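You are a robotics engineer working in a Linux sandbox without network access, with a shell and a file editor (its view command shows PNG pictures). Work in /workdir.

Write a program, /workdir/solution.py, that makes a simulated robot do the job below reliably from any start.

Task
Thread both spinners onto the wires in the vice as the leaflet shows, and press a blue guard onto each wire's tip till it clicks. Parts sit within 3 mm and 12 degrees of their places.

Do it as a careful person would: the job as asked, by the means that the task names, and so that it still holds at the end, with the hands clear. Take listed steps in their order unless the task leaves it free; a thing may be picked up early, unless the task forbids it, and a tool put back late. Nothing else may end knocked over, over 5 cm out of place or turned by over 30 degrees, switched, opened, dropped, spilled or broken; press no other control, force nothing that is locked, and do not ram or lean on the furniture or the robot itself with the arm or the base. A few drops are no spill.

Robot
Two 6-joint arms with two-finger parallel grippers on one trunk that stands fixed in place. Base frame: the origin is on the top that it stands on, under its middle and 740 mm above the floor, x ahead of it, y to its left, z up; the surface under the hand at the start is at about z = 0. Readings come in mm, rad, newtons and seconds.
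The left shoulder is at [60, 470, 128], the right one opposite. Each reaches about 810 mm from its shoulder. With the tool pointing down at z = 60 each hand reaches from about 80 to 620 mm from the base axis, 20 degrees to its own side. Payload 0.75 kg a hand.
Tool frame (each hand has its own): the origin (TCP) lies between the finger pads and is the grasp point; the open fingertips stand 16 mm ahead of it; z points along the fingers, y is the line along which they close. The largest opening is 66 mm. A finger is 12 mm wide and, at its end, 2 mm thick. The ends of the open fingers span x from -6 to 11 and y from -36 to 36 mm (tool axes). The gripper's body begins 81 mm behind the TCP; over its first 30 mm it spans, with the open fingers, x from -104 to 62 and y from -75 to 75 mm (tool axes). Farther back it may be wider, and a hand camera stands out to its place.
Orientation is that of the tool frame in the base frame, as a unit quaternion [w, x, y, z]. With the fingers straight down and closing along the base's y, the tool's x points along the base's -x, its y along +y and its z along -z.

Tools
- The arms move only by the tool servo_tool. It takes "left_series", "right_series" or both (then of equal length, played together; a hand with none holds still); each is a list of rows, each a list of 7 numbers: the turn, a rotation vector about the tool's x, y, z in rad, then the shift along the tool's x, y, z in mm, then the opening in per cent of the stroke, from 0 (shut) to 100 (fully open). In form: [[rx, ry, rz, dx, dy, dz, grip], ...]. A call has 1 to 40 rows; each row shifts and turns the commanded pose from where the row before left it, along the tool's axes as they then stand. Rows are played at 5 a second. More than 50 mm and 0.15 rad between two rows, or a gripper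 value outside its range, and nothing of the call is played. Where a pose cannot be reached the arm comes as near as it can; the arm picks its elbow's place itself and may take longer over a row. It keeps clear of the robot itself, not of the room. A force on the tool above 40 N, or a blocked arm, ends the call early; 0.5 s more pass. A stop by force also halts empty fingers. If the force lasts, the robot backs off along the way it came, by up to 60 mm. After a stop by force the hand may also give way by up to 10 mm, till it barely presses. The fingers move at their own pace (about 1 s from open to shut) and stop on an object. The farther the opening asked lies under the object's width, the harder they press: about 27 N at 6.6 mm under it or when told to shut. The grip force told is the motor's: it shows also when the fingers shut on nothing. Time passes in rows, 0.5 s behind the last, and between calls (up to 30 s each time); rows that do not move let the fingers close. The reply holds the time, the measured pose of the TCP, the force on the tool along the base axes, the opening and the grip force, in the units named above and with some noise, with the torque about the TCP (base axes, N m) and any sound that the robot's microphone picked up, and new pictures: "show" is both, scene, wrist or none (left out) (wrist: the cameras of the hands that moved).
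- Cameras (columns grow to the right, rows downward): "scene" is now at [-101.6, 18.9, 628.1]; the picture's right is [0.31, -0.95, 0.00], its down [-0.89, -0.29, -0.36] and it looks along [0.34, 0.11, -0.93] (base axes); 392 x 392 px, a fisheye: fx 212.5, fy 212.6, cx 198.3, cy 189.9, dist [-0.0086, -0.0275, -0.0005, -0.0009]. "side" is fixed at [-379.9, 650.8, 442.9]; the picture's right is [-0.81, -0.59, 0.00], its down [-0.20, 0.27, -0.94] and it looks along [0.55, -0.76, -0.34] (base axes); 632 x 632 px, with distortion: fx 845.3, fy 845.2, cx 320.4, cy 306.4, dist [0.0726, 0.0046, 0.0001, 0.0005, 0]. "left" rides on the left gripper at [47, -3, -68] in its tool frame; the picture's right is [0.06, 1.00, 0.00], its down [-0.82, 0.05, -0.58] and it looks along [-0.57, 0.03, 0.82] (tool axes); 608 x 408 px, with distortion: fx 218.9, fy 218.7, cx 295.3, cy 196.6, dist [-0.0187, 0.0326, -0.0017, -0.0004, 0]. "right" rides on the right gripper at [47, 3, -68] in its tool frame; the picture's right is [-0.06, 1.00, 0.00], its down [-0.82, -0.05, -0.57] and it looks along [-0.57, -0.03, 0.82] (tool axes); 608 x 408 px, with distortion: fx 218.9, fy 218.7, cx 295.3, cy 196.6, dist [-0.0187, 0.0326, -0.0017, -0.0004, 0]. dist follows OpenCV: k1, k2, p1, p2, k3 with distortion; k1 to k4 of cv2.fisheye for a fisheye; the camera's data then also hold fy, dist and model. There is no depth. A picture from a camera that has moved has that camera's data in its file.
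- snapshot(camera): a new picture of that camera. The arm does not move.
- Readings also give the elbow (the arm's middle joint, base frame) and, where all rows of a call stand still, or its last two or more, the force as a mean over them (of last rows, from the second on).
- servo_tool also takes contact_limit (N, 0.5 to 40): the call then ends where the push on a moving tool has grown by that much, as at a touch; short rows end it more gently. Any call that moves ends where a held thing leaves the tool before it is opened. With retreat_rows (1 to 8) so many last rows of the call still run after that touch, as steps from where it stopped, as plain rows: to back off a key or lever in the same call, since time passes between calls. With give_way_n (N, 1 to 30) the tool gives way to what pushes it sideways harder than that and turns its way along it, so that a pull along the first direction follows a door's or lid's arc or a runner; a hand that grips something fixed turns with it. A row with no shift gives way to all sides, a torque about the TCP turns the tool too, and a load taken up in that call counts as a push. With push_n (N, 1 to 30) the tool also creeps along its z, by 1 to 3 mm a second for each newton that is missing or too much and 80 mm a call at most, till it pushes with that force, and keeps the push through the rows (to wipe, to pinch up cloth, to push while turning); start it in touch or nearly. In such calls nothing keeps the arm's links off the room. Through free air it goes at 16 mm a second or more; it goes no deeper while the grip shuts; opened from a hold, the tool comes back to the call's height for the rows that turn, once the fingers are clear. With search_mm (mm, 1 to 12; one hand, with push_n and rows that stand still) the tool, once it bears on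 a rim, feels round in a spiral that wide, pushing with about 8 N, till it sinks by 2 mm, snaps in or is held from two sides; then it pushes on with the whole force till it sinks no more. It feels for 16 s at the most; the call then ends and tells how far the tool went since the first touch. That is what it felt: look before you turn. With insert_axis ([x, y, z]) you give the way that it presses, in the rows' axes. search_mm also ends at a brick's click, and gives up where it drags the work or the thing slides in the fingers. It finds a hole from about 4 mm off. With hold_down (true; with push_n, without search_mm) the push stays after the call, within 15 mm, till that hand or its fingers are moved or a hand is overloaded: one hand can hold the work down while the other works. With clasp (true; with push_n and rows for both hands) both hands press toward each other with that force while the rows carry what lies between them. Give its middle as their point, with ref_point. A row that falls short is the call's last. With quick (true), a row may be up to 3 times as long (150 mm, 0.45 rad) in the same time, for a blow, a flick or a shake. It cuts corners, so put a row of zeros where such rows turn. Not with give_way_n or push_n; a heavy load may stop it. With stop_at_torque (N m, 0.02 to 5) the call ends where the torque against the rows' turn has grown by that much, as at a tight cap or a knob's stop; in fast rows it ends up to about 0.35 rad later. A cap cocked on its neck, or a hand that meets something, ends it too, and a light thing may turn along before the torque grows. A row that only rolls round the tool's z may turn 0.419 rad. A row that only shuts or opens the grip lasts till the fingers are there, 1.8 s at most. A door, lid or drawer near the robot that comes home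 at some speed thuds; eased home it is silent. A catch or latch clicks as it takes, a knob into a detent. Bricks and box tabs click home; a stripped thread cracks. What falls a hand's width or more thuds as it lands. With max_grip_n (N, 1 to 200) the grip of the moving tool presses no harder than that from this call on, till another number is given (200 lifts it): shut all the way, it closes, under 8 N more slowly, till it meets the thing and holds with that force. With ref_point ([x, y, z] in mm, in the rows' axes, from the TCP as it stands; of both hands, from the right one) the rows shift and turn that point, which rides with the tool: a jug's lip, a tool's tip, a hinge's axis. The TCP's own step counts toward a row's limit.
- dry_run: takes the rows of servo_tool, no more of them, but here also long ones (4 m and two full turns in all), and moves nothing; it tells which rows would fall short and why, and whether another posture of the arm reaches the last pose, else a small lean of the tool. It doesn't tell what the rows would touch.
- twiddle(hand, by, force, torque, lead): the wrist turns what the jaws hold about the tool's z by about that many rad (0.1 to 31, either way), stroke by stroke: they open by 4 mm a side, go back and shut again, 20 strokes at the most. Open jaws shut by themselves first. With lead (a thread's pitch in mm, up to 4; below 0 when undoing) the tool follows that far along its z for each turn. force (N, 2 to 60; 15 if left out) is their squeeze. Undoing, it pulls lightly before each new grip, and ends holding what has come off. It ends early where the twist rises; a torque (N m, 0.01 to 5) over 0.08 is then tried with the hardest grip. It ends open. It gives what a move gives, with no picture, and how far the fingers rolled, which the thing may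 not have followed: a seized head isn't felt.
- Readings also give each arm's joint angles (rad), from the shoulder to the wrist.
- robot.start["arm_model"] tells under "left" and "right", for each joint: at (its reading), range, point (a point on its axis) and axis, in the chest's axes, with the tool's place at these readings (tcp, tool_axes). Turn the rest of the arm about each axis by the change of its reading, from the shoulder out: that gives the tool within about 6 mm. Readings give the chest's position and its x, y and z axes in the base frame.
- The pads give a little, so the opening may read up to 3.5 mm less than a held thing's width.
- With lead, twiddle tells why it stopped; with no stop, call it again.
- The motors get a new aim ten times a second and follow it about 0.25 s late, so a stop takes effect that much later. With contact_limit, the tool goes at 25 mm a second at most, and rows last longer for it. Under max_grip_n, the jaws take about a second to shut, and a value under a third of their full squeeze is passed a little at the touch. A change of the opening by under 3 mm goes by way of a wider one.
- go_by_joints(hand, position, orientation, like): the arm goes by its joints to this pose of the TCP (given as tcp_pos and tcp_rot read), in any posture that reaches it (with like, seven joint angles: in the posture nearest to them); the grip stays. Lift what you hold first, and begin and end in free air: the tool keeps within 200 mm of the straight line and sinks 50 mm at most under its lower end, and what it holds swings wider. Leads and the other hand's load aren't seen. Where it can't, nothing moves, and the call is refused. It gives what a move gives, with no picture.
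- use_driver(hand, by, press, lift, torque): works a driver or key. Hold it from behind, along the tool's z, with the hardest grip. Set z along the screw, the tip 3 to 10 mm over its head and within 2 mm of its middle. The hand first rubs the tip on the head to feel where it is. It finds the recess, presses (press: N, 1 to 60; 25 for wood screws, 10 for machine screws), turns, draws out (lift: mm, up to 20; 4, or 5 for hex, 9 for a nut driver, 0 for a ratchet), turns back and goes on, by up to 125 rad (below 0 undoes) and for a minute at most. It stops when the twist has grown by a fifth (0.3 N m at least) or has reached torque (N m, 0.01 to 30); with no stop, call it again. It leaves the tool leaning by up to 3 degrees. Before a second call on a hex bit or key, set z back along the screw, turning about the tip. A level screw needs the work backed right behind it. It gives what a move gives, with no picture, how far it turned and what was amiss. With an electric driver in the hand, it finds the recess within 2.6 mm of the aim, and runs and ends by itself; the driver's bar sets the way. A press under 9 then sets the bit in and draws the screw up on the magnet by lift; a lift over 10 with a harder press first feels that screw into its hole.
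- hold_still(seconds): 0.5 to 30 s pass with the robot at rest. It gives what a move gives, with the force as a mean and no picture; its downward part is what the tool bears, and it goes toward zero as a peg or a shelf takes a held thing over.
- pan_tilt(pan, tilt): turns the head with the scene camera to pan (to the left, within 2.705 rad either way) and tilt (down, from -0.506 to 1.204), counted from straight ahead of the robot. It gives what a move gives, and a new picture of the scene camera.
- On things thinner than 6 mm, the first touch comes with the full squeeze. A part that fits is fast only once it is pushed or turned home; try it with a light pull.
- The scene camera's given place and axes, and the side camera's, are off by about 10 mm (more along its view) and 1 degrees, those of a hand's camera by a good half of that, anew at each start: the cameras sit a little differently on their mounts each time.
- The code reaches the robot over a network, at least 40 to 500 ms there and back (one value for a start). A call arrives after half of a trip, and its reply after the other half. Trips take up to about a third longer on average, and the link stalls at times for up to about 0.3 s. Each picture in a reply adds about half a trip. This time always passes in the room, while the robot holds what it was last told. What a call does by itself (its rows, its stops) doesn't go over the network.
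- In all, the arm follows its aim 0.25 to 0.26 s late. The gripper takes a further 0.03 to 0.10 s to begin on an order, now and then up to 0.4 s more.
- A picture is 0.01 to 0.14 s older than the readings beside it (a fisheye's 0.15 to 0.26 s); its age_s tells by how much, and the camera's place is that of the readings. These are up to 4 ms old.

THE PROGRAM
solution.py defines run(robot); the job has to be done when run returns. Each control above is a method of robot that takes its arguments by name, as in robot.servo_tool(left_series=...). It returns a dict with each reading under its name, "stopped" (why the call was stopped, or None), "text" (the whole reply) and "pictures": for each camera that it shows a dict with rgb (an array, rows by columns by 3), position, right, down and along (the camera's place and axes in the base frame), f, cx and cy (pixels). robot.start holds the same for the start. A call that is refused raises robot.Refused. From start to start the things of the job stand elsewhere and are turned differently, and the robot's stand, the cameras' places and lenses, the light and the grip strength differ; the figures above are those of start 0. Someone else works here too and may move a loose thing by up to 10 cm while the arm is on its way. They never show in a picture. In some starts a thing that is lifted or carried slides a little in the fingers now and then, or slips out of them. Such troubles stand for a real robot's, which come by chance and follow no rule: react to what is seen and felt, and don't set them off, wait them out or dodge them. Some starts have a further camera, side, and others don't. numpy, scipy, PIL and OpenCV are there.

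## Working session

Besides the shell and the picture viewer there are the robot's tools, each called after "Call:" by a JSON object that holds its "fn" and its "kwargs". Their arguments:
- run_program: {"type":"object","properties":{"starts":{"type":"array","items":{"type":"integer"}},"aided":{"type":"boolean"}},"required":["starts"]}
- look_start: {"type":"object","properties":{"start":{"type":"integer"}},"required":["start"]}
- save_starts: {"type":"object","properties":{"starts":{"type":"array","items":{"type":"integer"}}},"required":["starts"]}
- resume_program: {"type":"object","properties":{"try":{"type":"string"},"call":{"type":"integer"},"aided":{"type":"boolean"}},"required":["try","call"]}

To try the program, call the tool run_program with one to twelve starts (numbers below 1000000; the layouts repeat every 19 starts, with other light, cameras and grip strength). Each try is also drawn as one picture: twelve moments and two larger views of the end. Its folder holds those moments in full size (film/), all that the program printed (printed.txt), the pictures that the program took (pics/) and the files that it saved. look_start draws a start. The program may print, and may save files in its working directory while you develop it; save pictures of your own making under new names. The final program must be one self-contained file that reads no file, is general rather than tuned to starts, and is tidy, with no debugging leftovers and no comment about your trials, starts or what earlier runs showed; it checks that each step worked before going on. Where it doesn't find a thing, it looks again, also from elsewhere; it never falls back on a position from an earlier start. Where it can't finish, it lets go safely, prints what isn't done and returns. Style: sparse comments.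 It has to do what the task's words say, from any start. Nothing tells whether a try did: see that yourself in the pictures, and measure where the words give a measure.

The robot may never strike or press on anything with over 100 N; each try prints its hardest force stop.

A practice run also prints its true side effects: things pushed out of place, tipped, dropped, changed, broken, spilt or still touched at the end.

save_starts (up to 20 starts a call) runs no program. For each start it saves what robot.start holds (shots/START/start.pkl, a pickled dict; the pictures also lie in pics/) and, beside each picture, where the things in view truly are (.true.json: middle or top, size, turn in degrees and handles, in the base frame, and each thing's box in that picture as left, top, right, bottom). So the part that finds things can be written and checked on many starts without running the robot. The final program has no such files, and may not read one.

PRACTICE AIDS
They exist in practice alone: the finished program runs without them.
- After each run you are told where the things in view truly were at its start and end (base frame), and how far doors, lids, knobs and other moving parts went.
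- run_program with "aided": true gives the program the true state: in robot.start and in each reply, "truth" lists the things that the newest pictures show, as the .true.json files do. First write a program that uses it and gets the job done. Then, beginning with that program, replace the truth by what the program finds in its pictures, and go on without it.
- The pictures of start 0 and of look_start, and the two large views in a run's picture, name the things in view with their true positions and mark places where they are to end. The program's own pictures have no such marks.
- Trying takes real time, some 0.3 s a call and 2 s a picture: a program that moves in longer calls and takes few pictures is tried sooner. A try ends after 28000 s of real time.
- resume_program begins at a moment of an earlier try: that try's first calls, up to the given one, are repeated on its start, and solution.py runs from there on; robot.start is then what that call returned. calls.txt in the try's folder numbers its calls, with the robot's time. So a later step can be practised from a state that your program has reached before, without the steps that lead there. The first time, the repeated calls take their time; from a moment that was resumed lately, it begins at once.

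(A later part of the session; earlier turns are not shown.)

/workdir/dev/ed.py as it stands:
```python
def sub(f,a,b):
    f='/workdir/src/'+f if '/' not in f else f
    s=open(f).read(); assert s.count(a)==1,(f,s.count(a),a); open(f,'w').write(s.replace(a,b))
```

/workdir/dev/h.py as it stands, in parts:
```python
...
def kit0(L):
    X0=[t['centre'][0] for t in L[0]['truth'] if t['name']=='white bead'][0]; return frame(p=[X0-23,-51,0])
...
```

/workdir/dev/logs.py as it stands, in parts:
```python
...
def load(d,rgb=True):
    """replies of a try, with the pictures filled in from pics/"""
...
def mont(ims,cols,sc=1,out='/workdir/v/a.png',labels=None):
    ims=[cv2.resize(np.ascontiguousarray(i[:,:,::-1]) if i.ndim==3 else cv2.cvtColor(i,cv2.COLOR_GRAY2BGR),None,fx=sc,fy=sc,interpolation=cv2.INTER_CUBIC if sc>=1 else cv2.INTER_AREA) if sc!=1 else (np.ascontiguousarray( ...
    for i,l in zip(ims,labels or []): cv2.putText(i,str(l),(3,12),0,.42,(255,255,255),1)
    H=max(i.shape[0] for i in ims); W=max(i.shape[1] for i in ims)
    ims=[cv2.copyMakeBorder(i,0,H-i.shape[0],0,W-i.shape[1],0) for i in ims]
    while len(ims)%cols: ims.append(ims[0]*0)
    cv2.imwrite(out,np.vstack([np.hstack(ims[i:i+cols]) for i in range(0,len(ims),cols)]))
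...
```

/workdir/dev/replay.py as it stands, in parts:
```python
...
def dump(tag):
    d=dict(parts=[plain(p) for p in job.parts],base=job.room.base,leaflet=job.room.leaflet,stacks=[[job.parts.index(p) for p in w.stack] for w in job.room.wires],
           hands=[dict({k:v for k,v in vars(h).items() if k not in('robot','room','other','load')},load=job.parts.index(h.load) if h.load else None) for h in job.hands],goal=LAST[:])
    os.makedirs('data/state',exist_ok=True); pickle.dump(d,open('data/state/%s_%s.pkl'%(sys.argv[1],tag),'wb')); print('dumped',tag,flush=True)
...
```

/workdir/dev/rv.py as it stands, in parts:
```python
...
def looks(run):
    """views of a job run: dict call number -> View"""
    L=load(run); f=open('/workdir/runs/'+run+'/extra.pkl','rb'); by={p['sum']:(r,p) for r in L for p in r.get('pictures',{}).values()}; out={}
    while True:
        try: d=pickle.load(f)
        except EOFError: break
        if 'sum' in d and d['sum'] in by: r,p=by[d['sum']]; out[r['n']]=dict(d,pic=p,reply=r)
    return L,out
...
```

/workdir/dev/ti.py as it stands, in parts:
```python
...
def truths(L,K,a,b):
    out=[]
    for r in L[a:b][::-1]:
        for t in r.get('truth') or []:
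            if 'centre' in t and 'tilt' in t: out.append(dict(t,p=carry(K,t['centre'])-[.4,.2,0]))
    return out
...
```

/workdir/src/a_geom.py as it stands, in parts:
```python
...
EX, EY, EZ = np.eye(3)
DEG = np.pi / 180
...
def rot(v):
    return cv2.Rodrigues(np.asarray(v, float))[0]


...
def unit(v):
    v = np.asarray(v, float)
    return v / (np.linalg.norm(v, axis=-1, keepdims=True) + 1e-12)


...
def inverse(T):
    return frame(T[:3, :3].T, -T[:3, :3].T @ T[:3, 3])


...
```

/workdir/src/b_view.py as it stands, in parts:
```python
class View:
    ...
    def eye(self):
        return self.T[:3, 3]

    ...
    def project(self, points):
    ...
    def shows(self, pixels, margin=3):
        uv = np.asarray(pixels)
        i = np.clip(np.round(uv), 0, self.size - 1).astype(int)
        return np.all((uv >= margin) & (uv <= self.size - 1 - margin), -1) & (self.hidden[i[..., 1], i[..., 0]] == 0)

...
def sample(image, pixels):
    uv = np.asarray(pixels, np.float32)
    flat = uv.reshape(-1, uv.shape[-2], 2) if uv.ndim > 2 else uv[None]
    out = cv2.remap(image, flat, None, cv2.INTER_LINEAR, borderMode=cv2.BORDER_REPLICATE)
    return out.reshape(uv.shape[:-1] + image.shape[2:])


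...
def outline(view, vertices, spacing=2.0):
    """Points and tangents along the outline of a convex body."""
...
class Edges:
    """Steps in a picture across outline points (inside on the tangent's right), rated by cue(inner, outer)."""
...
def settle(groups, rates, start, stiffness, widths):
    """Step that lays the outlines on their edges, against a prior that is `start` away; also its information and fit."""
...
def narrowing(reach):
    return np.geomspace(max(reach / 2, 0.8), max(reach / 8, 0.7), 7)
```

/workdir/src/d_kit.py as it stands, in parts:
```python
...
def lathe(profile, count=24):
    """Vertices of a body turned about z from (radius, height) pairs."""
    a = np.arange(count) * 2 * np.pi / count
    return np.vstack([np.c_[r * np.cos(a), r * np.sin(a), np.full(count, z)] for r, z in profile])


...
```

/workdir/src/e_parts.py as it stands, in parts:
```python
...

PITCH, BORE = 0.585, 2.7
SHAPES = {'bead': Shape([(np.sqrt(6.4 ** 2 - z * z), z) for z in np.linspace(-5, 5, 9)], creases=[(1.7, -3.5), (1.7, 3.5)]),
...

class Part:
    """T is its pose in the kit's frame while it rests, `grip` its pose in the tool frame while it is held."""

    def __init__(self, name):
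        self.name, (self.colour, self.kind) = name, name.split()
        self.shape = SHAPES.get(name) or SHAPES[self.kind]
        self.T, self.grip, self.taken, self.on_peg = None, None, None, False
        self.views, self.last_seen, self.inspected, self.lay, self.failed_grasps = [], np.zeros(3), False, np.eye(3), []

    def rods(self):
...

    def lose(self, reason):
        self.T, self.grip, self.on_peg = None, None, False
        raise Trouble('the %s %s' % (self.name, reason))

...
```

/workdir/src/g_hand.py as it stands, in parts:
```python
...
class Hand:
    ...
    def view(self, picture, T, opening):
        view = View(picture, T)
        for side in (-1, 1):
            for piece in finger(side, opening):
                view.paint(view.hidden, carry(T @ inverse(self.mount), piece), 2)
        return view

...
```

```bash
cd /workdir; export OMP_NUM_THREADS=1 OPENBLAS_NUM_THREADS=1; cat dev/ti.py; cat > dev/tmp.py <<'E'
from dev.ti import *
B=pickle.load(open('data/beads.pkl','rb'))
for i,d in enumerate(B): print(i,d['run'],d['n'],d['name'],d['truth']['tilt'],d['truth']['yaw'],d['truth']['p'].round(1),[int(np.linalg.norm(w['T'][:3,3]-d['truth']['p'])) for w in d['views']])
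E
python3 -m dev.tmp | head -70; grep -c "inspect .* bead" runs/01[89]*/notes.txt
```

```text
"""replay survey + inspections of job runs against the truth"""
from dev.rv import *
import re,dev.h
from dev.tf import tname
def err(p,T,tr):
    c=[t for t in tr if tname(t)==p.name]
    if not c: return 0,0,0
    t=min(c,key=lambda t:np.linalg.norm(t['p']-T[:3,3])); e=np.linalg.norm(t['p']-T[:3,3]); tilt=np.degrees(np.arccos(np.clip(T[2,2],-1,1)))
    if p.kind=='guard' and e>25: return 0,0,0
    dt=abs(tilt-t['tilt']) if p.shape.polar else min(abs(tilt-t['tilt']),abs(180-tilt-t['tilt']))
    dy=abs((np.degrees(heading_of(T))-t['yaw']+90)%180-90) if p.shape.wings else 0
    return e,dt,dy
def truths(L,K,a,b):
    out=[]
    for r in L[a:b][::-1]:
        for t in r.get('truth') or []:
            if 'centre' in t and 'tilt' in t: out.append(dict(t,p=carry(K,t['centre'])-[.4,.2,0]))
    return out
def one(run):
    L,D=looks(run); K=inverse(kit0(L)); notes=open('runs/%s/notes.txt'%run).read(); t0=time.time()
    end=int(re.search(r'^(\d+) t\d+ found',notes,re.M).group(1)); cal=[int(x) for x in re.findall(r'^(\d+) t\d+ calibrated',notes,re.M)]
    ns=[n for n in sorted(D) if n<=end]; ns=[n for n in ns if n>max(cal)] if cal else ns[6:]
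    V=[mk(D[n]) for n in ns]; parts=[Part(n) for step in LEAFLET for n in step]; room=Room(K,parts)
    lf=find_leaflet(V); room.leaflet=lf if lf is not None else room.leaflet; find_parts(V,room,parts); tr=truths(L,K,0,end+1); out='%s %.0fs: '%(run[-7:],time.time()-t0)
    for p in parts:
        if p.T is None: out+='MISSING '+p.name+'; '; continue
        e=err(p,p.T,tr)
        if e[0]>2 or e[1]>8 or e[2]>5: out+='%s e%.1f d%d y%d; '%(p.name,*e)
    out+='\n      '; low=1
    for n,name in re.findall(r'^(\d+) t\d+ inspect (\w+ \w+)',notes,re.M):
        n=int(n); first=max([n-4]+[int(x) for x in re.findall(r'^(\d+) t\d+ PICK '+name,notes,re.M) if int(x)<n]); ms=[m for m in sorted(D) if first<m<=n]
        tr=truths(L,K,first,n+1); vs=[mk(D[m]) for m in ms]; c=vs[0].T@np.array([0,0,140,1.])
        p=min((p for p in parts if p.name==name and p.T is not None),key=lambda p:np.linalg.norm(p.T[:3,3]-c[:3]),default=None)
        if p is None or err(p,p.T,tr)[0]>12 or np.linalg.norm(p.T[:3,3]-c[:3])>70: continue
        T,share=p.examine(vs); e=err(p,T,tr); low=min(low,share)
        if e[0]>1.8 or e[1]>6 or e[2]>4 or share<.45: out+='[%d %s %dv s%.2f e%.1f d%d y%d] '%(n,name,len(vs),share,*e)
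    return out+'%.0fs'%(time.time()-t0)
RUNS=['013_start%d'%s for s in (1,2,3,5)]+['018_start%d'%s for s in (38,41,42,44,46,47,51,52)]
if __name__=='__main__':
    from multiprocessing import Pool
    cv2.setNumThreads(1)
    for o in Pool(2).imap(one,sys.argv[1:] or RUNS): print(o)
0 021_start100 95 black bead 0 149.0 [56.6 -4.2 14. ] [140, 149, 149]
1 021_start100 145 black bead 0 10.0 [59.6  1.8 14. ] [138, 143, 153]
2 021_start100 198 black bead 0 -31.0 [38.6  2.8 14. ] [142, 154, 160]
3 021_start100 250 black bead 0 -165.0 [55.6  1.8 14. ] [143, 153, 143]
4 021_start102 303 yellow bead 180 -25.0 [44.6 75.8 14. ] [142, 146, 154]
5 021_start102 352 yellow bead 180 127.0 [55.6  0.8 14. ] [134, 152, 150]
6 021_start102 405 yellow bead 180 126.0 [ 57.6 -18.2  14. ] [142, 147, 150]
7 021_start102 450 yellow bead 54 -65.0 [ -57.4 -232.2   15. ] [142, 149, 151]
8 021_start103 281 orange bead 10 56.0 [-8.4 32.8 15. ] [239, 155, 153]
9 021_start103 294 orange bead 10 56.0 [-8.4 32.8 15. ] [254, 154, 149]
10 021_start103 307 orange bead 10 56.0 [-8.4 32.8 15. ] [185, 147, 151]
11 021_start103 320 orange bead 10 56.0 [-8.4 32.8 15. ] [219, 152, 154]
12 021_start103 332 orange bead 10 56.0 [-8.4 32.8 15. ] [229, 155, 151]
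13 021_start103 341 orange bead 10 56.0 [-8.4 32.8 15. ] [211, 224, 155]
14 021_start103 357 orange bead 10 56.0 [-8.4 32.8 15. ] [223, 148, 152]
15 021_start103 369 orange bead 10 56.0 [-8.4 32.8 15. ] [226, 156, 151]
16 021_start103 381 orange bead 10 56.0 [-8.4 32.8 15. ] [261, 155, 151]
17 021_start103 393 orange bead 10 56.0 [-8.4 32.8 15. ] [235, 157, 151]
18 021_start103 407 orange bead 10 56.0 [-8.4 32.8 15. ] [243, 156, 153]
19 021_start103 416 orange bead 10 56.0 [-8.4 32.8 15. ] [264, 239, 154]
20 021_start103 431 orange bead 10 56.0 [-8.4 32.8 15. ] [241, 153, 149]
21 021_start103 443 orange bead 10 56.0 [-8.4 32.8 15. ] [246, 126, 151]
22 021_start103 456 orange bead 10 56.0 [-8.4 32.8 15. ] [231, 150, 152]
23 021_start105 112 black bead 79 -3.0 [ 20.6 232.8  15. ] [149, 146, 150]
24 021_start105 159 white bead 180 -106.0 [ 46.6 105.8  14. ] [134, 144, 144]
25 021_start105 196 white bead 180 -141.0 [ 53.6 -24.2  14. ] [120, 148, 152]
26 021_start105 298 yellow bead 0 -120.0 [ 56.6 -20.2  14. ] [134, 148, 146]
27 021_start105 361 yellow bead 0 177.0 [58.6 20.8 14. ] [150, 158, 149]
28 021_start108 134 black bead 0 -120.0 [39.6 -0.2 14. ] [141, 153, 152]
29 021_start108 186 black bead 0 -167.0 [54.6  1.8 14. ] [145, 155, 157]
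30 021_start108 234 black bead 0 132.0 [ 55.6 -19.2  14. ] [147, 154, 158]
31 021_start108 295 black bead 0 -130.0 [ 37.6 -42.2  14. ] [147, 147, 157]
32 021_start113 206 yellow bead 101 101.0 [159.6  83.8   6. ] [121, 151, 153]
33 021_start113 291 yellow bead 0 -28.0 [56.6  1.8 14. ] [137, 146, 152]
34 021_start113 341 yellow bead 0 77.0 [55.6 -4.2 14. ] [136, 151, 154]
35 021_start113 391 red bead 79 167.0 [ 76.6 -44.2  15. ] [137, 148, 146]
36 021_start96 106 black bead 0 -20.0 [140.6  93.8   5. ] [148, 153, 157]
37 021_start96 162 black bead 0 122.0 [59.6 -3.2 14. ] [129, 147, 152]
38 021_start96 228 black bead 54 68.0 [40.6 -1.2 15. ] [149, 152, 143]
39 021_start96 258 black bead 101 114.0 [61.6 -4.2 15. ] [120, 145, 152]
40 021_start96 396 yellow bead 79 -66.0 [  2.6 139.8  15. ] [136, 150, 149]
41 021_start97 253 orange bead 0 -151.0 [55.6 -1.2 14. ] [155, 158, 143]
42 021_start97 305 orange bead 0 -152.0 [59.6  2.8 14. ] [145, 154, 156]
43 021_start97 354 orange bead 0 101.0 [59.6 -0.2 14. ] [145, 151, 154]
44 021_start97 401 orange bead 0 -91.0 [40.6 -0.2 14. ] [156, 156, 158]
runs/018_start38/notes.txt:0
runs/018_start41/notes.txt:0
runs/018_start42/notes.txt:0
runs/018_start44/notes.txt:0
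runs/018_start46/notes.txt:0
runs/018_start47/notes.txt:0
runs/018_start51/notes.txt:0
runs/018_start52/notes.txt:0
runs/019_start58/notes.txt:0
runs/019_start64/notes.txt:0
runs/019_start67/notes.txt:0
runs/019_start68/notes.txt:0
runs/019_start69/notes.txt:0
runs/019_start70/notes.txt:0
runs/019_start72/notes.txt:0
runs/019_start73/notes.txt:0
runs/019_start74/notes.txt:0
runs/019_start75/notes.txt:0
```

```bash
cd /workdir; export OMP_NUM_THREADS=1 OPENBLAS_NUM_THREADS=1; cat > dev/be4.py <<'E'
from dev.be import *
B,F=pickle.load(open('data/beadf.pkl','rb')); P=pickle.load(open('data/beadp.pkl','rb')); A=np.array([R[:,2] for R in RS]); tl=np.array([t for t,a in AX])
g=np.arange(-32,33)*.25; X,Y=np.meshgrid(g,g); R0=6.35; ins=X*X+Y*Y<R0**2
S=np.dstack([X,Y,-np.sqrt(np.maximum(R0**2-X*X-Y*Y,0))])
def render(a):
    a=a*-np.sign(a[2]+1e-9); h=S@a; cap=h>5
    Q=S+((5-h)/min(a[2],-1e-3))[...,None]*EZ*cap[...,None]
    on=ins&(np.linalg.norm(Q,axis=-1)<R0+.01)&(h>-5); n=np.where(cap[...,None],a,S/R0)
    rho=np.linalg.norm(Q-5*a,axis=-1); sink=cap&(rho<3.2)
    Q2=S+((3.5-h)/min(a[2],-1e-3))[...,None]*EZ; bore=sink&(np.linalg.norm(Q2-3.5*a,axis=-1)<1.75)
    return on,n,sink&on,bore&on
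def blur(im,s=2): return cv2.GaussianBlur(np.float32(im),(0,0),s)
def scores(q,mode):
    L=q[0].mean(-1); out=[]; m=(X*X+Y*Y<5.3**2)
    for a in A:
        on,n,sink,bore=render(q[1]@a); w=m&(blur(on)>.9)
        x,y,z=np.moveaxis(n,-1,0); base=[blur(f) for f in (1+0*x,x,y,z,x*y,x*x-y*y,x*z,y*z,z*z)]
        D=np.stack(base+[blur(sink),blur(bore)],-1)[w]; t=L[w]
        c=np.linalg.solve(D.T@D+.3*np.eye(D.shape[1])*np.r_[0,[1]*10],D.T@t)
        if mode:
            keepc=np.r_[[True]*9,c[9]<0,c[10]<0]; D=D[:,keepc]; c=np.linalg.solve(D.T@D+.3*np.diag(np.r_[0,[1]*(D.shape[1]-1)]),D.T@t)
        out.append(-np.log(np.abs(t-D@c).mean()))
    return np.array(out)
if __name__=='__main__':
    G=[[[scores(q,mode) for q in ps if q] for ps in P] for mode in (0,1)]; pickle.dump(G,open('data/beadg.pkl','wb'))
    for mode in (0,1):
        print(mode)
        for d,gs in zip(B,G[mode]):
            s=sum(gs); i=np.argmax(s); far=abs(A@A[i])<np.cos(35*DEG); j=np.argmax(s-9*~far); print(d['run'][-3:],d['n'],d['name'],'true',d['truth']['tilt'],d['truth']['yaw'],'est',AX[i],'2nd',AX[j],'margin %.2f'%(s[i]-s[j]))
E
time python3 -m dev.be4
```

```text
0
100 95 black bead true 0 149.0 est (67, np.float64(345.0)) 2nd (79, np.float64(240.0)) margin 0.23
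100 145 black bead true 0 10.0 est (79, np.float64(285.0)) 2nd (79, np.float64(345.0)) margin 0.16
100 198 black bead true 0 -31.0 est (79, np.float64(75.0)) 2nd (67, np.float64(225.0)) margin 0.16
100 250 black bead true 0 -165.0 est (38, np.float64(135.0)) 2nd (67, np.float64(270.0)) margin 0.03
102 303 yellow bead true 180 -25.0 est (67, np.float64(240.0)) 2nd (54, np.float64(135.0)) margin 0.12
102 352 yellow bead true 180 127.0 est (67, np.float64(300.0)) 2nd (90, np.int64(30)) margin 0.16
102 405 yellow bead true 180 126.0 est (79, np.float64(270.0)) 2nd (38, np.float64(22.5)) margin 0.13
102 450 yellow bead true 54 -65.0 est (67, np.float64(285.0)) 2nd (79, np.float64(330.0)) margin 0.05
103 281 orange bead true 10 56.0 est (38, np.float64(45.0)) 2nd (67, np.float64(300.0)) margin 0.01
103 294 orange bead true 10 56.0 est (67, np.float64(300.0)) 2nd (54, np.float64(0.0)) margin 0.42
105 112 black bead true 79 -3.0 est (54, np.float64(285.0)) 2nd (79, np.float64(255.0)) margin 0.05
105 159 white bead true 180 -106.0 est (67, np.float64(270.0)) 2nd (20, np.float64(90.0)) margin 0.31
105 196 white bead true 180 -141.0 est (67, np.float64(240.0)) 2nd (90, np.int64(165)) margin 0.18
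105 298 yellow bead true 0 -120.0 est (67, np.float64(90.0)) 2nd (79, np.float64(0.0)) margin 0.16
105 361 yellow bead true 0 177.0 est (67, np.float64(45.0)) 2nd (79, np.float64(285.0)) margin 0.10
108 134 black bead true 0 -120.0 est (20, np.float64(270.0)) 2nd (79, np.float64(15.0)) margin 0.22
108 186 black bead true 0 -167.0 est (54, np.float64(120.0)) 2nd (67, np.float64(0.0)) margin 0.31
108 234 black bead true 0 132.0 est (54, np.float64(120.0)) 2nd (67, np.float64(255.0)) margin 0.19
108 295 black bead true 0 -130.0 est (79, np.float64(285.0)) 2nd (79, np.float64(330.0)) margin 0.03
113 206 yellow bead true 101 101.0 est (20, np.float64(90.0)) 2nd (67, np.float64(45.0)) margin 0.07
113 291 yellow bead true 0 -28.0 est (79, np.float64(120.0)) 2nd (67, np.float64(180.0)) margin 0.21
113 341 yellow bead true 0 77.0 est (79, np.float64(30.0)) 2nd (54, np.float64(330.0)) margin 0.08
113 391 red bead true 79 167.0 est (79, np.float64(345.0)) 2nd (38, np.float64(270.0)) margin 0.08
t96 106 black bead true 0 -20.0 est (67, np.float64(345.0)) 2nd (67, np.float64(300.0)) margin 0.03
t96 162 black bead true 0 122.0 est (79, np.float64(90.0)) 2nd (67, np.float64(315.0)) margin 0.13
t96 228 black bead true 54 68.0 est (79, np.float64(45.0)) 2nd (20, np.float64(45.0)) margin 0.15
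t96 258 black bead true 101 114.0 est (79, np.float64(315.0)) 2nd (54, np.float64(225.0)) margin 0.02
t96 396 yellow bead true 79 -66.0 est (90, np.int64(135)) 2nd (67, np.float64(60.0)) margin 0.03
t97 253 orange bead true 0 -151.0 est (79, np.float64(285.0)) 2nd (79, np.float64(15.0)) margin 0.43
t97 305 orange bead true 0 -152.0 est (79, np.float64(300.0)) 2nd (79, np.float64(0.0)) margin 0.53
t97 354 orange bead true 0 101.0 est (79, np.float64(345.0)) 2nd (67, np.float64(90.0)) margin 0.02
t97 401 orange bead true 0 -91.0 est (79, np.float64(75.0)) 2nd (67, np.float64(180.0)) margin 0.07
1
100 95 black bead true 0 149.0 est (67, np.float64(345.0)) 2nd (67, np.float64(225.0)) margin 0.25
100 145 black bead true 0 10.0 est (79, np.float64(345.0)) 2nd (67, np.float64(285.0)) margin 0.04
100 198 black bead true 0 -31.0 est (79, np.float64(75.0)) 2nd (67, np.float64(345.0)) margin 0.10
100 250 black bead true 0 -165.0 est (67, np.float64(270.0)) 2nd (79, np.float64(75.0)) margin 0.06
102 303 yellow bead true 180 -25.0 est (67, np.float64(240.0)) 2nd (67, np.float64(135.0)) margin 0.11
102 352 yellow bead true 180 127.0 est (67, np.float64(300.0)) 2nd (90, np.int64(30)) margin 0.16
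102 405 yellow bead true 180 126.0 est (79, np.float64(270.0)) 2nd (67, np.float64(135.0)) margin 0.16
102 450 yellow bead true 54 -65.0 est (67, np.float64(285.0)) 2nd (90, np.int64(30)) margin 0.18
103 281 orange bead true 10 56.0 est (67, np.float64(300.0)) 2nd (38, np.float64(45.0)) margin 0.11
103 294 orange bead true 10 56.0 est (67, np.float64(300.0)) 2nd (79, np.float64(150.0)) margin 0.51
105 112 black bead true 79 -3.0 est (67, np.float64(270.0)) 2nd (67, np.float64(315.0)) margin 0.02
105 159 white bead true 180 -106.0 est (67, np.float64(270.0)) 2nd (67, np.float64(75.0)) margin 0.37
105 196 white bead true 180 -141.0 est (67, np.float64(240.0)) 2nd (90, np.int64(165)) margin 0.18
105 298 yellow bead true 0 -120.0 est (67, np.float64(90.0)) 2nd (79, np.float64(0.0)) margin 0.12
105 361 yellow bead true 0 177.0 est (67, np.float64(45.0)) 2nd (67, np.float64(285.0)) margin 0.18
108 134 black bead true 0 -120.0 est (79, np.float64(15.0)) 2nd (79, np.float64(75.0)) margin 0.04
108 186 black bead true 0 -167.0 est (67, np.float64(0.0)) 2nd (67, np.float64(45.0)) margin 0.05
108 234 black bead true 0 132.0 est (67, np.float64(0.0)) 2nd (90, np.int64(75)) margin 0.06
108 295 black bead true 0 -130.0 est (67, np.float64(285.0)) 2nd (79, np.float64(15.0)) margin 0.03
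113 206 yellow bead true 101 101.0 est (67, np.float64(45.0)) 2nd (79, np.float64(180.0)) margin 0.04
113 291 yellow bead true 0 -28.0 est (79, np.float64(120.0)) 2nd (67, np.float64(180.0)) margin 0.21
113 341 yellow bead true 0 77.0 est (79, np.float64(30.0)) 2nd (54, np.float64(330.0)) margin 0.08
113 391 red bead true 79 167.0 est (90, np.int64(15)) 2nd (38, np.float64(270.0)) margin 0.01
t96 106 black bead true 0 -20.0 est (67, np.float64(345.0)) 2nd (79, np.float64(180.0)) margin 0.05
t96 162 black bead true 0 122.0 est (79, np.float64(105.0)) 2nd (67, np.float64(315.0)) margin 0.01
t96 228 black bead true 54 68.0 est (90, np.int64(45)) 2nd (67, np.float64(195.0)) margin 0.24
t96 258 black bead true 101 114.0 est (79, np.float64(105.0)) 2nd (79, np.float64(0.0)) margin 0.00
t96 396 yellow bead true 79 -66.0 est (90, np.int64(135)) 2nd (79, np.float64(255.0)) margin 0.04
t97 253 orange bead true 0 -151.0 est (79, np.float64(285.0)) 2nd (79, np.float64(15.0)) margin 0.43
t97 305 orange bead true 0 -152.0 est (79, np.float64(300.0)) 2nd (79, np.float64(0.0)) margin 0.54
t97 354 orange bead true 0 101.0 est (79, np.float64(345.0)) 2nd (67, np.float64(90.0)) margin 0.02
t97 401 orange bead true 0 -91.0 est (79, np.float64(75.0)) 2nd (79, np.float64(180.0)) margin 0.07
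real	1m0.358s
user	1m0.115s
sys	0m0.180s
```

```bash
cd /workdir; export OMP_NUM_THREADS=1 OPENBLAS_NUM_THREADS=1; cat > dev/tmp.py <<'E'
from dev.be4 import *
ims=[];lab=[]
for k in (0,2,4,6,11,13,15,16,20,28,29,23):
    d=B[k]
    for q in P[k][:3]:
        if not q: continue
        a=np.exp(q[0])-12; m=X*X+Y*Y<36; im=(255*np.clip(a/np.percentile(a[m],99),0,1)**.8).astype(np.uint8); im=cv2.resize(im,None,fx=2.4,fy=2.4,interpolation=cv2.INTER_CUBIC); ims.append(im); lab.append('%d t%d'%(k,d['truth']['tilt']))
    on,n,sink,bore=render(P[k][2][1]@EZ); ims.append(cv2.resize(np.uint8(on*(150+100*n[...,1])*(1-.4*sink-.4*bore)),None,fx=2.4,fy=2.4)); lab.append('')
mont(ims,8,labels=lab)
E
python3 -m dev.tmp
```

```text
(no output)
```

View /workdir/v/a.png

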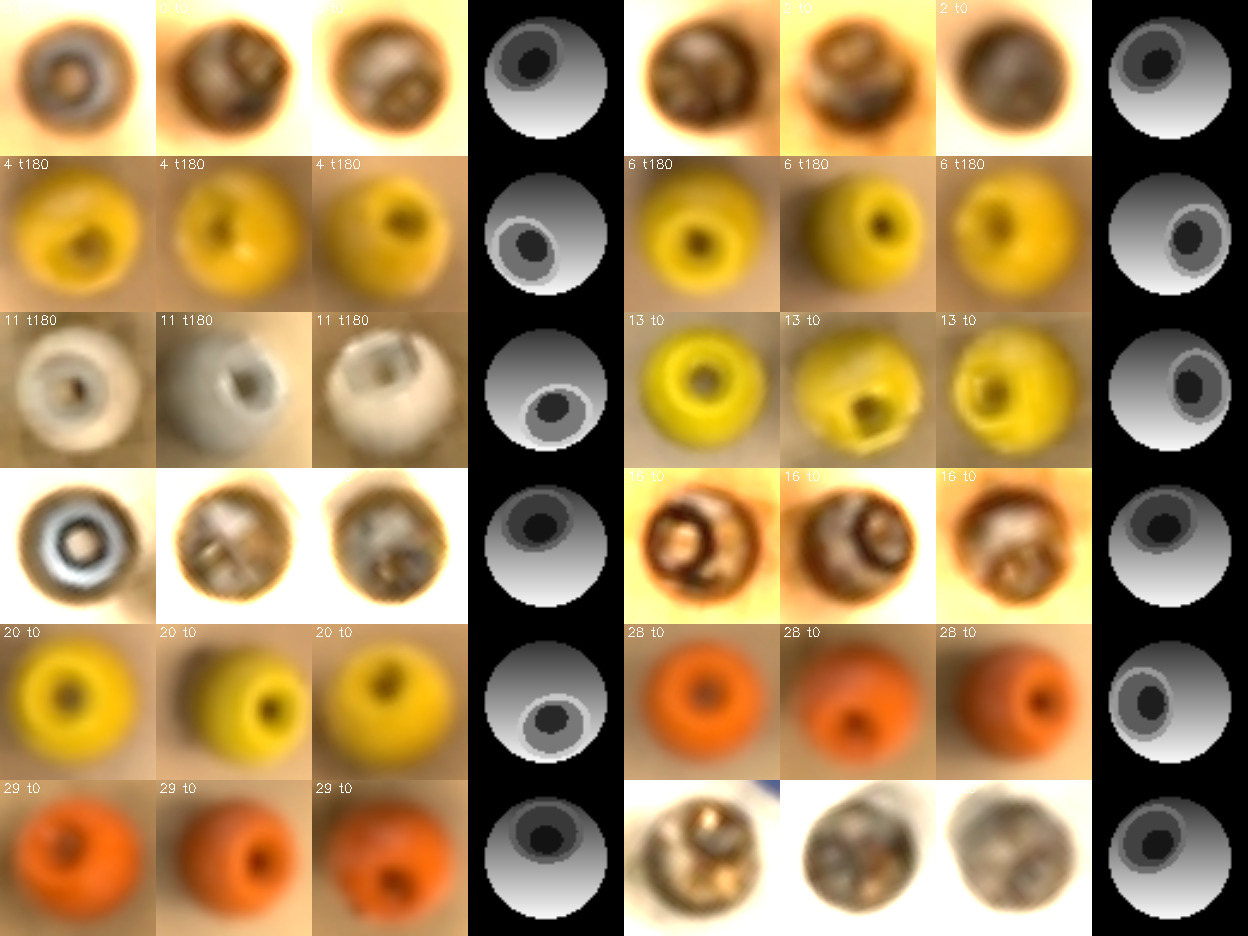

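```bash
cd /workdir; export OMP_NUM_THREADS=1 OPENBLAS_NUM_THREADS=1; sed -i 's/render(q\[1\]@a)/render(q[1]@a*[1,1,-1])/; s/for mode in (0,1)/for mode in (0,)/g; s/est.,AX\[i\],.2nd.,AX\[j\]/est'"'"',np.round(AX[i]),np.round(AX[j])/' dev/be4.py; time python3 -m dev.be4
```

```text
0
100 95 black bead true 0 149.0 est [0 0] [ 79. 180.] margin 0.56
100 145 black bead true 0 10.0 est [0 0] [ 67. 270.] margin 0.23
100 198 black bead true 0 -31.0 est [0 0] [ 90 150] margin 0.08
100 250 black bead true 0 -165.0 est [ 20. 315.] [ 38. 135.] margin 0.24
102 303 yellow bead true 180 -25.0 est [0 0] [ 67. 150.] margin 0.21
102 352 yellow bead true 180 127.0 est [0 0] [ 54. 285.] margin 0.19
102 405 yellow bead true 180 126.0 est [0 0] [ 67. 150.] margin 0.92
102 450 yellow bead true 54 -65.0 est [ 20. 135.] [ 67. 150.] margin 0.11
103 281 orange bead true 10 56.0 est [0 0] [54. 15.] margin 1.19
103 294 orange bead true 10 56.0 est [0 0] [ 38. 180.] margin 0.79
105 112 black bead true 79 -3.0 est [ 38. 202.] [20. 45.] margin 0.13
105 159 white bead true 180 -106.0 est [0 0] [ 38. 292.] margin 0.56
105 196 white bead true 180 -141.0 est [0 0] [ 38. 292.] margin 2.04
105 298 yellow bead true 0 -120.0 est [0 0] [ 67. 150.] margin 0.39
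105 361 yellow bead true 0 177.0 est [0 0] [ 79. 120.] margin 0.52
108 134 black bead true 0 -120.0 est [0 0] [67. 15.] margin 0.56
108 186 black bead true 0 -167.0 est [0 0] [ 38. 180.] margin 0.71
108 234 black bead true 0 132.0 est [0 0] [ 38. 180.] margin 0.67
108 295 black bead true 0 -130.0 est [0 0] [ 79. 165.] margin 0.29
113 206 yellow bead true 101 101.0 est [ 54. 135.] [54. 30.] margin 0.04
113 291 yellow bead true 0 -28.0 est [0 0] [ 54. 120.] margin 0.80
113 341 yellow bead true 0 77.0 est [0 0] [ 67. 135.] margin 0.66
113 391 red bead true 79 167.0 est [ 20. 135.] [38. 45.] margin 0.10
t96 106 black bead true 0 -20.0 est [ 38. 158.] [0 0] margin 0.02
t96 162 black bead true 0 122.0 est [0 0] [ 38. 112.] margin 0.32
t96 228 black bead true 54 68.0 est [67. 45.] [ 79. 210.] margin 0.07
t96 258 black bead true 101 114.0 est [ 20. 135.] [38. 45.] margin 0.17
t96 396 yellow bead true 79 -66.0 est [ 38. 180.] [67.  0.] margin 0.09
t97 253 orange bead true 0 -151.0 est [0 0] [ 54. 180.] margin 0.97
t97 305 orange bead true 0 -152.0 est [ 20. 135.] [ 67. 150.] margin 0.52
t97 354 orange bead true 0 101.0 est [0 0] [ 54. 135.] margin 0.89
t97 401 orange bead true 0 -91.0 est [ 54. 150.] [0 0] margin 0.18
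real	0m20.980s
user	0m20.909s
sys	0m0.068s
```

```bash
cd /workdir; export OMP_NUM_THREADS=1 OPENBLAS_NUM_THREADS=1; cat > dev/be5.py <<'E'
from dev.be import *
B,F=pickle.load(open('data/beadf.pkl','rb')); P=pickle.load(open('data/beadp.pkl','rb')); A=np.array([R[:,2] for R in RS]); tl=np.array([t for t,a in AX])
g=np.arange(-32,33)*.25; X,Y=np.meshgrid(g,g); R0=6.35; RR=np.hypot(X,Y); ANG=np.arctan2(Y,X)
S=np.dstack([X,Y,np.sqrt(np.maximum(R0**2-RR**2,0))])
def render(a):
    a=a*np.sign(a[2]+1e-9); h=S@a; cap=h>5
    at=lambda z: np.linalg.norm(S-((h-z)/max(a[2],1e-3))[...,None]*EZ-z*a,axis=-1)
    on=(RR<R0)&np.where(cap,at(5)<3.92,h>-5); n=np.where(cap[...,None],a,S/R0)
    sink=cap&(at(5)<3.2); return on,n,sink,sink&(at(3.5)<1.75)
def scores(q,sig=2,rad=7.2,order=2,har=3,lin=True,wout=1,ridge=.1):
    blur=lambda im: cv2.GaussianBlur(np.float32(im),(0,0),sig)
    L=np.exp(q[0]) if lin else q[0]; out=[]; m=(RR<rad)&(np.arange(65)%2==0)&(np.arange(65)%2==0)[:,None]; t=L[m]; w=np.where(RR>5.3,wout,1)[m]/(t.mean(1) if lin else 1)
    for a in A:
        on,n,sink,bore=render(q[1]@a); x,y,z=np.moveaxis(n,-1,0)
        base=[on*f for f in (1,x,y,z,x*y,x*x-y*y,x*z,y*z,z*z)[:9 if order==2 else 4]]+[sink,bore]+[~on*f(k*ANG) for k in range(har+1) for f in (np.cos,np.sin)[:1+(k>0)]]
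        edge=blur(on)*(1-blur(on))
        D=np.stack([blur(f) for f in base]+[edge,edge*X/6,edge*Y/6],-1)[m]*w[:,None]; tt=t*w[:,None]
        c=np.linalg.solve(D.T@D+ridge*np.mean(w)**2*1e-1*np.eye(D.shape[1]),D.T@tt)
        out.append(-np.log(np.abs(tt-D@c).mean()))
    return np.array(out)
def job(a): return sum(scores(q,**a[1]) for q in P[a[0]] if q)
def report(G,full=False):
    errs=[];mg=[]
    for d,s in zip(B,G):
        t=d['truth']['tilt']; t=min(t,180-t); i=np.argmax(s); errs.append(abs(tl[i]-t)); mg.append((s[abs(tl-t)<22].max()-s[abs(tl-t)>=30].max()))
        if full: print(d['run'][-3:],d['n'],d['name'],'true',d['truth']['tilt'],d['truth']['yaw'],'est',np.round(AX[i]),'margin %.2f'%mg[-1])
    print('   bad',sum(e>22 for e in errs),'mean err %.1f'%np.mean(errs),'margins',np.sort(mg)[:10])
if __name__=='__main__':
    from multiprocessing import Pool
    cv2.setNumThreads(1)
    for kw in eval(sys.argv[1]):
        G=Pool(2).map(job,[(i,kw) for i in range(len(B))]); print(kw); report(G,len(sys.argv)>2)
E
time python3 -m dev.be5 "[{},dict(lin=False),dict(sig=2.8),dict(order=1),dict(har=5),dict(wout=.5),dict(rad=6.6)]"
```

```text
{}
   bad 1 mean err 4.2 margins [-0.04  0.1   0.1   0.12  0.13  0.15  0.23  0.31  0.32  0.35]
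{'lin': False}
   bad 3 mean err 6.6 margins [-0.1  -0.07 -0.05  0.08  0.11  0.16  0.17  0.22  0.23  0.26]
{'sig': 2.8}
   bad 1 mean err 3.8 margins [-0.07  0.03  0.03  0.07  0.08  0.1   0.12  0.15  0.15  0.21]
{'order': 1}
   bad 0 mean err 3.2 margins [0.02 0.08 0.12 0.12 0.13 0.14 0.15 0.16 0.17 0.23]
{'har': 5}
   bad 1 mean err 4.2 margins [-0.    0.09  0.1   0.11  0.12  0.14  0.21  0.32  0.33  0.33]
{'wout': 0.5}
   bad 2 mean err 5.5 margins [-0.04 -0.    0.08  0.09  0.1   0.11  0.2   0.32  0.34  0.37]
{'rad': 6.6}
   bad 1 mean err 4.2 margins [-0.01  0.06  0.09  0.1   0.14  0.17  0.21  0.24  0.32  0.32]
real	2m24.833s
user	4m27.521s
sys	0m1.028s
```

```bash
cd /workdir; export OMP_NUM_THREADS=1 OPENBLAS_NUM_THREADS=1; time python3 -m dev.be5 "[dict(order=1,har=4,sig=1.7)]" full;  python3 -m dev.be5 "[dict(order=1,har=5,rad=6.9),dict(order=1,har=2),dict(order=1,har=4,ridge=3)]"
```

```text
{'order': 1, 'har': 4, 'sig': 1.7}
100 95 black bead true 0 149.0 est [0 0] margin 0.08
100 145 black bead true 0 10.0 est [0 0] margin 0.22
100 198 black bead true 0 -31.0 est [0 0] margin 0.11
100 250 black bead true 0 -165.0 est [20.  0.] margin 0.27
102 303 yellow bead true 180 -25.0 est [0 0] margin 1.52
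102 352 yellow bead true 180 127.0 est [0 0] margin 1.27
102 405 yellow bead true 180 126.0 est [0 0] margin 2.21
102 450 yellow bead true 54 -65.0 est [ 67. 150.] margin 1.04
103 281 orange bead true 10 56.0 est [0 0] margin 1.25
103 294 orange bead true 10 56.0 est [0 0] margin 0.68
105 112 black bead true 79 -3.0 est [79. 90.] margin 0.03
105 159 white bead true 180 -106.0 est [0 0] margin 0.90
105 196 white bead true 180 -141.0 est [0 0] margin 2.41
105 298 yellow bead true 0 -120.0 est [0 0] margin 1.67
105 361 yellow bead true 0 177.0 est [0 0] margin 1.36
108 134 black bead true 0 -120.0 est [0 0] margin 0.33
108 186 black bead true 0 -167.0 est [ 20. 270.] margin 0.08
108 234 black bead true 0 132.0 est [0 0] margin 0.14
108 295 black bead true 0 -130.0 est [0 0] margin 0.31
113 206 yellow bead true 101 101.0 est [79. 30.] margin 0.34
113 291 yellow bead true 0 -28.0 est [0 0] margin 1.94
113 341 yellow bead true 0 77.0 est [0 0] margin 2.20
113 391 red bead true 79 167.0 est [ 79. 270.] margin 0.37
t96 106 black bead true 0 -20.0 est [0 0] margin 0.11
t96 162 black bead true 0 122.0 est [0 0] margin 0.19
t96 228 black bead true 54 68.0 est [ 54. 285.] margin 0.12
t96 258 black bead true 101 114.0 est [90  0] margin 0.12
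t96 396 yellow bead true 79 -66.0 est [67.  0.] margin 0.39
t97 253 orange bead true 0 -151.0 est [0 0] margin 2.16
t97 305 orange bead true 0 -152.0 est [0 0] margin 1.74
t97 354 orange bead true 0 101.0 est [0 0] margin 2.05
t97 401 orange bead true 0 -91.0 est [0 0] margin 1.32
   bad 0 mean err 3.0 margins [0.03 0.08 0.08 0.11 0.11 0.12 0.12 0.14 0.19 0.22]
{'order': 1, 'har': 5, 'rad': 6.9}
   bad 0 mean err 2.9 margins [0.02 0.06 0.08 0.1  0.11 0.12 0.14 0.14 0.17 0.18]
{'order': 1, 'har': 2}
   bad 0 mean err 3.2 margins [0.02 0.07 0.1  0.11 0.14 0.14 0.15 0.16 0.18 0.22]
{'order': 1, 'har': 4, 'ridge': 3}
   bad 0 mean err 3.3 margins [0.02 0.07 0.1  0.11 0.12 0.13 0.16 0.16 0.19 0.19]
real	0m25.012s
user	0m45.402s
sys	0m0.246s
```

```bash
cd /workdir; export OMP_NUM_THREADS=1 OPENBLAS_NUM_THREADS=1; cp -r src data/keep/src_run021; python3 - <<'E'
import sys; sys.path.insert(0,'dev')
from ed import sub
sub('e_parts.py','''class Part:
''','''def bead_shading(view, middle, bores):
    """For each direction of the bore: how well a lit bead with its flats and hole explains the picture of it."""
    sight_line = unit(view.eye - middle)
    side = unit(np.cross(sight_line, view.T[:3, 0]))
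    axes, grid = np.array([side, np.cross(sight_line, side), sight_line]), np.linspace(-8, 8, 49)
    x, y = np.meshgrid(grid, grid)
    ball = np.dstack([x, y, np.sqrt(np.maximum(BALL ** 2 - x * x - y * y, 0))])
    ground = [wave(k * np.arctan2(y, x)) for k in range(4) for wave in (np.cos, np.sin)]
    blur = np.exp(-2 * (grid[::2, None] - grid) ** 2) / 3.76
    pixels = view.project(middle + ball[::2, ::2, :2] @ axes[:2])
    used = (np.hypot(x, y)[::2, ::2] < 7.1) & view.shows(pixels)
    colours, scores = sample(view.rgb, pixels)[used] + 12, np.zeros(len(bores))
    weight = 1 / colours.mean(1, keepdims=True)
    for i, bore in enumerate(bores @ axes.T if used.sum() > 200 else []):
        bore = bore * np.copysign(1, bore[2])
        height = ball @ bore
        face, floor = (np.linalg.norm(ball - ((height - z) / max(bore[2], 1e-3))[..., None] * EZ - z * bore, axis=2) for z in (5, 3.5))
        body, hole = (ball[..., 2] > 0) & np.where(height > 5, face < 3.9, height > -5), (height > 5) & (face < 3.2)
        normal = np.where(height > 5, bore[:, None, None], ball.transpose(2, 0, 1) / BALL)
        terms = blur @ np.array([body, *(body * normal), hole, hole & (floor < 1.75), x / 6, y / 6, *(~body * ground)]) @ blur.T
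        rim = terms[0] * (1 - terms[0])
        terms[6:8] *= rim
        A = np.vstack([terms[:, used], rim[used]]).T * weight
        factors = np.linalg.solve(A.T @ A + 0.01 * weight.mean() ** 2 * np.eye(A.shape[1]), A.T @ (colours * weight))
        scores[i] = -np.log(np.abs(colours * weight - A @ factors).mean())
    return scores


class Part:
''')
sub('e_parts.py',"PITCH, BORE = 0.585, 2.7","PITCH, BORE, BALL = 0.585, 2.7, 6.35")
sub('e_parts.py','''    def lose(self, reason):''','''    def bore_scores(self, view, guess, attitudes):
        """How well each attitude of a bead near the guessed place suits a picture."""
        ball, middle = lathe([(np.sqrt(BALL ** 2 - z * z), z) for z in np.linspace(-6, 6, 11)]), guess
        for reach in (6, 3):
            edges = Edges(view, *outline(view, ball + middle, 1), self.cue, reach)
            if edges.count:
                middle = middle + settle([edges], [edges.slope], guess - middle, np.eye(3) / 4, narrowing(reach))[0]
        return bead_shading(view, middle, np.array(attitudes)[:, :, 2])

    def lose(self, reason):''')
E
cat > dev/be6.py <<'E'
from dev.be import *
B,F=pickle.load(open('data/beadf.pkl','rb')); tl=np.array([t for t,a in AX])
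from dev.be5 import report
def job(d): return sum(Part(d['name']).bore_scores(mk(w),d['truth']['p'],RS) for w in d['views'])
if __name__=='__main__':
    from multiprocessing import Pool
    cv2.setNumThreads(1); report(Pool(2).map(job,B))
E
time python3 -m dev.be6
cat > dev/mkheldb.py <<'E'
"""held bead views with truth -> data/heldb.pkl"""
from dev.ti import *
out=[]
for run in sorted(r for r in os.listdir('runs') if int(r[:3])>=19 and os.path.exists('runs/%s/notes.txt'%r)):
    L,D=looks(run); K=inverse(kit0(L))
    for n,d in D.items():
        if d['load'] and 'bead' in d['load'][0] and d['load'][1] is not None:
            T=d['tool']@d['load'][1]; tr=[t for t in truths(L,K,n,n+1) if t['name']==d['load'][0] and np.linalg.norm(t['p']-T[:3,3])<9]
            if tr and d['pic']['file']: out.append(dict({k:d[k] for k in('pic','T','tool','width','matched','load')},run=run,n=n,truth=tr[0]))
pickle.dump(out,open('data/heldb.pkl','wb')); print(len(out)); t=np.array([min(d['truth']['tilt'],180-d['truth']['tilt']) for d in out]); print(np.histogram(t,[0,3,6,10,20,30,50,91]))
E
time python3 -m dev.mkheldb
```

```text
   bad 0 mean err 2.3 margins [0.03 0.04 0.05 0.08 0.1  0.1  0.11 0.12 0.15 0.16]
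787
(array([389,  46,   5,  27,  12,  11, 297]), array([ 0,  3,  6, 10, 20, 30, 50, 91]))
real	0m9.629s
user	0m17.149s
sys	0m0.535s

real	0m3.135s
user	0m2.951s
sys	0m0.168s
```

```bash
cd /workdir; export OMP_NUM_THREADS=1 OPENBLAS_NUM_THREADS=1; cat > dev/be7.py <<'E'
from dev.ti import *
H=pickle.load(open('data/heldb.pkl','rb')); rng=np.random.default_rng(0)
tt=lambda d:min(d['truth']['tilt'],180-d['truth']['tilt'])
H=[d for d in H if rng.random()<(.35 if tt(d)<6 or tt(d)>50 else 1)]
AX=[(0,0)]+[(t,a) for t,n in ((8,6),(16,12),(26,16),(38,20),(54,24),(67,24),(79,24)) for a in np.arange(n)*360/n]+[(90,a) for a in np.arange(12)*15]
RS=[rot(EZ*a*DEG)@rot(EY*t*DEG) for t,a in AX]; tl=np.array([t for t,a in AX])
def job(d):
    p=Part(d['load'][0]); p.grip=d['load'][1]; v=mk(d); v.hidden[:]=0; return p.bore_scores(v,(d['tool']@p.grip)[:3,3],RS)
if __name__=='__main__':
    from multiprocessing import Pool
    cv2.setNumThreads(1); G=Pool(2).map(job,H); pickle.dump((H,G),open('data/heldg.pkl','wb'))
    for black in (0,1):
        for lo,hi in ((0,6),(6,30),(30,50),(50,91)):
            S=[(d,s) for d,s in zip(H,G) if lo<=tt(d)<hi and ('black' in d['load'][0])==black]
            e=np.array([abs(tl[np.argmax(s)]-tt(d)) for d,s in S]); gain=np.array([s.max()-s[0] for d,s in S])
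            if len(S): print('black' if black else 'colour',lo,hi,len(S),'err pct',np.percentile(e,[50,80,90,97]),'gain over upright',np.percentile(gain,[3,10,50,90,97,100]))
E
time python3 -m dev.be7
```

```text
colour 0 6 95 err pct [65.   66.   75.   88.18] gain over upright [0.   0.   0.12 0.27 0.3  0.36]
colour 6 30 27 err pct [ 8.   53.4  57.   63.98] gain over upright [0.05 0.06 0.18 0.31 0.32 0.34]
colour 30 50 2 err pct [45.   47.4  48.2  48.76] gain over upright [0.21 0.22 0.23 0.25 0.25 0.25]
colour 50 91 44 err pct [ 4.   8.   9.7 11. ] gain over upright [0.12 0.21 0.32 0.5  0.58 0.63]
black 0 6 31 err pct [66. 78. 79. 88.] gain over upright [0.   0.02 0.09 0.19 0.23 0.25]
black 6 30 17 err pct [50.   66.   67.   68.04] gain over upright [0.03 0.04 0.16 0.31 0.41 0.47]
black 30 50 9 err pct [13.   43.4  45.2  48.56] gain over upright [0.03 0.03 0.08 0.24 0.32 0.35]
black 50 91 62 err pct [72.  79.  84.7 89. ] gain over upright [0.   0.   0.03 0.07 0.09 0.14]
real	0m34.154s
user	1m3.114s
sys	0m1.457s
```

```bash
cd /workdir; export OMP_NUM_THREADS=1 OPENBLAS_NUM_THREADS=1; cat > dev/tmp.py <<'E'
from dev.be7 import *
H,G=pickle.load(open('data/heldg.pkl','rb')); ims=[];lab=[]
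I=[i for i,d in enumerate(H) if tt(d)<6][::6][:20]+[i for i,d in enumerate(H) if tt(d)>=6][::8][:20]
for i in I:
    d=H[i]; v=mk(d); c=(d['tool']@d['load'][1])[:3,3]; im=aim(v,c,10,150,d['tool'][:3,0]).astype(float); ims.append((255*np.clip(im/np.percentile(im,97),0,1)**.7).astype(np.uint8)); lab.append('t%d e%d'%(tt(d),tl[np.argmax(G[i])]))
mont(ims,8,labels=lab)
E
python3 -m dev.tmp
```

```text
(no output)
```

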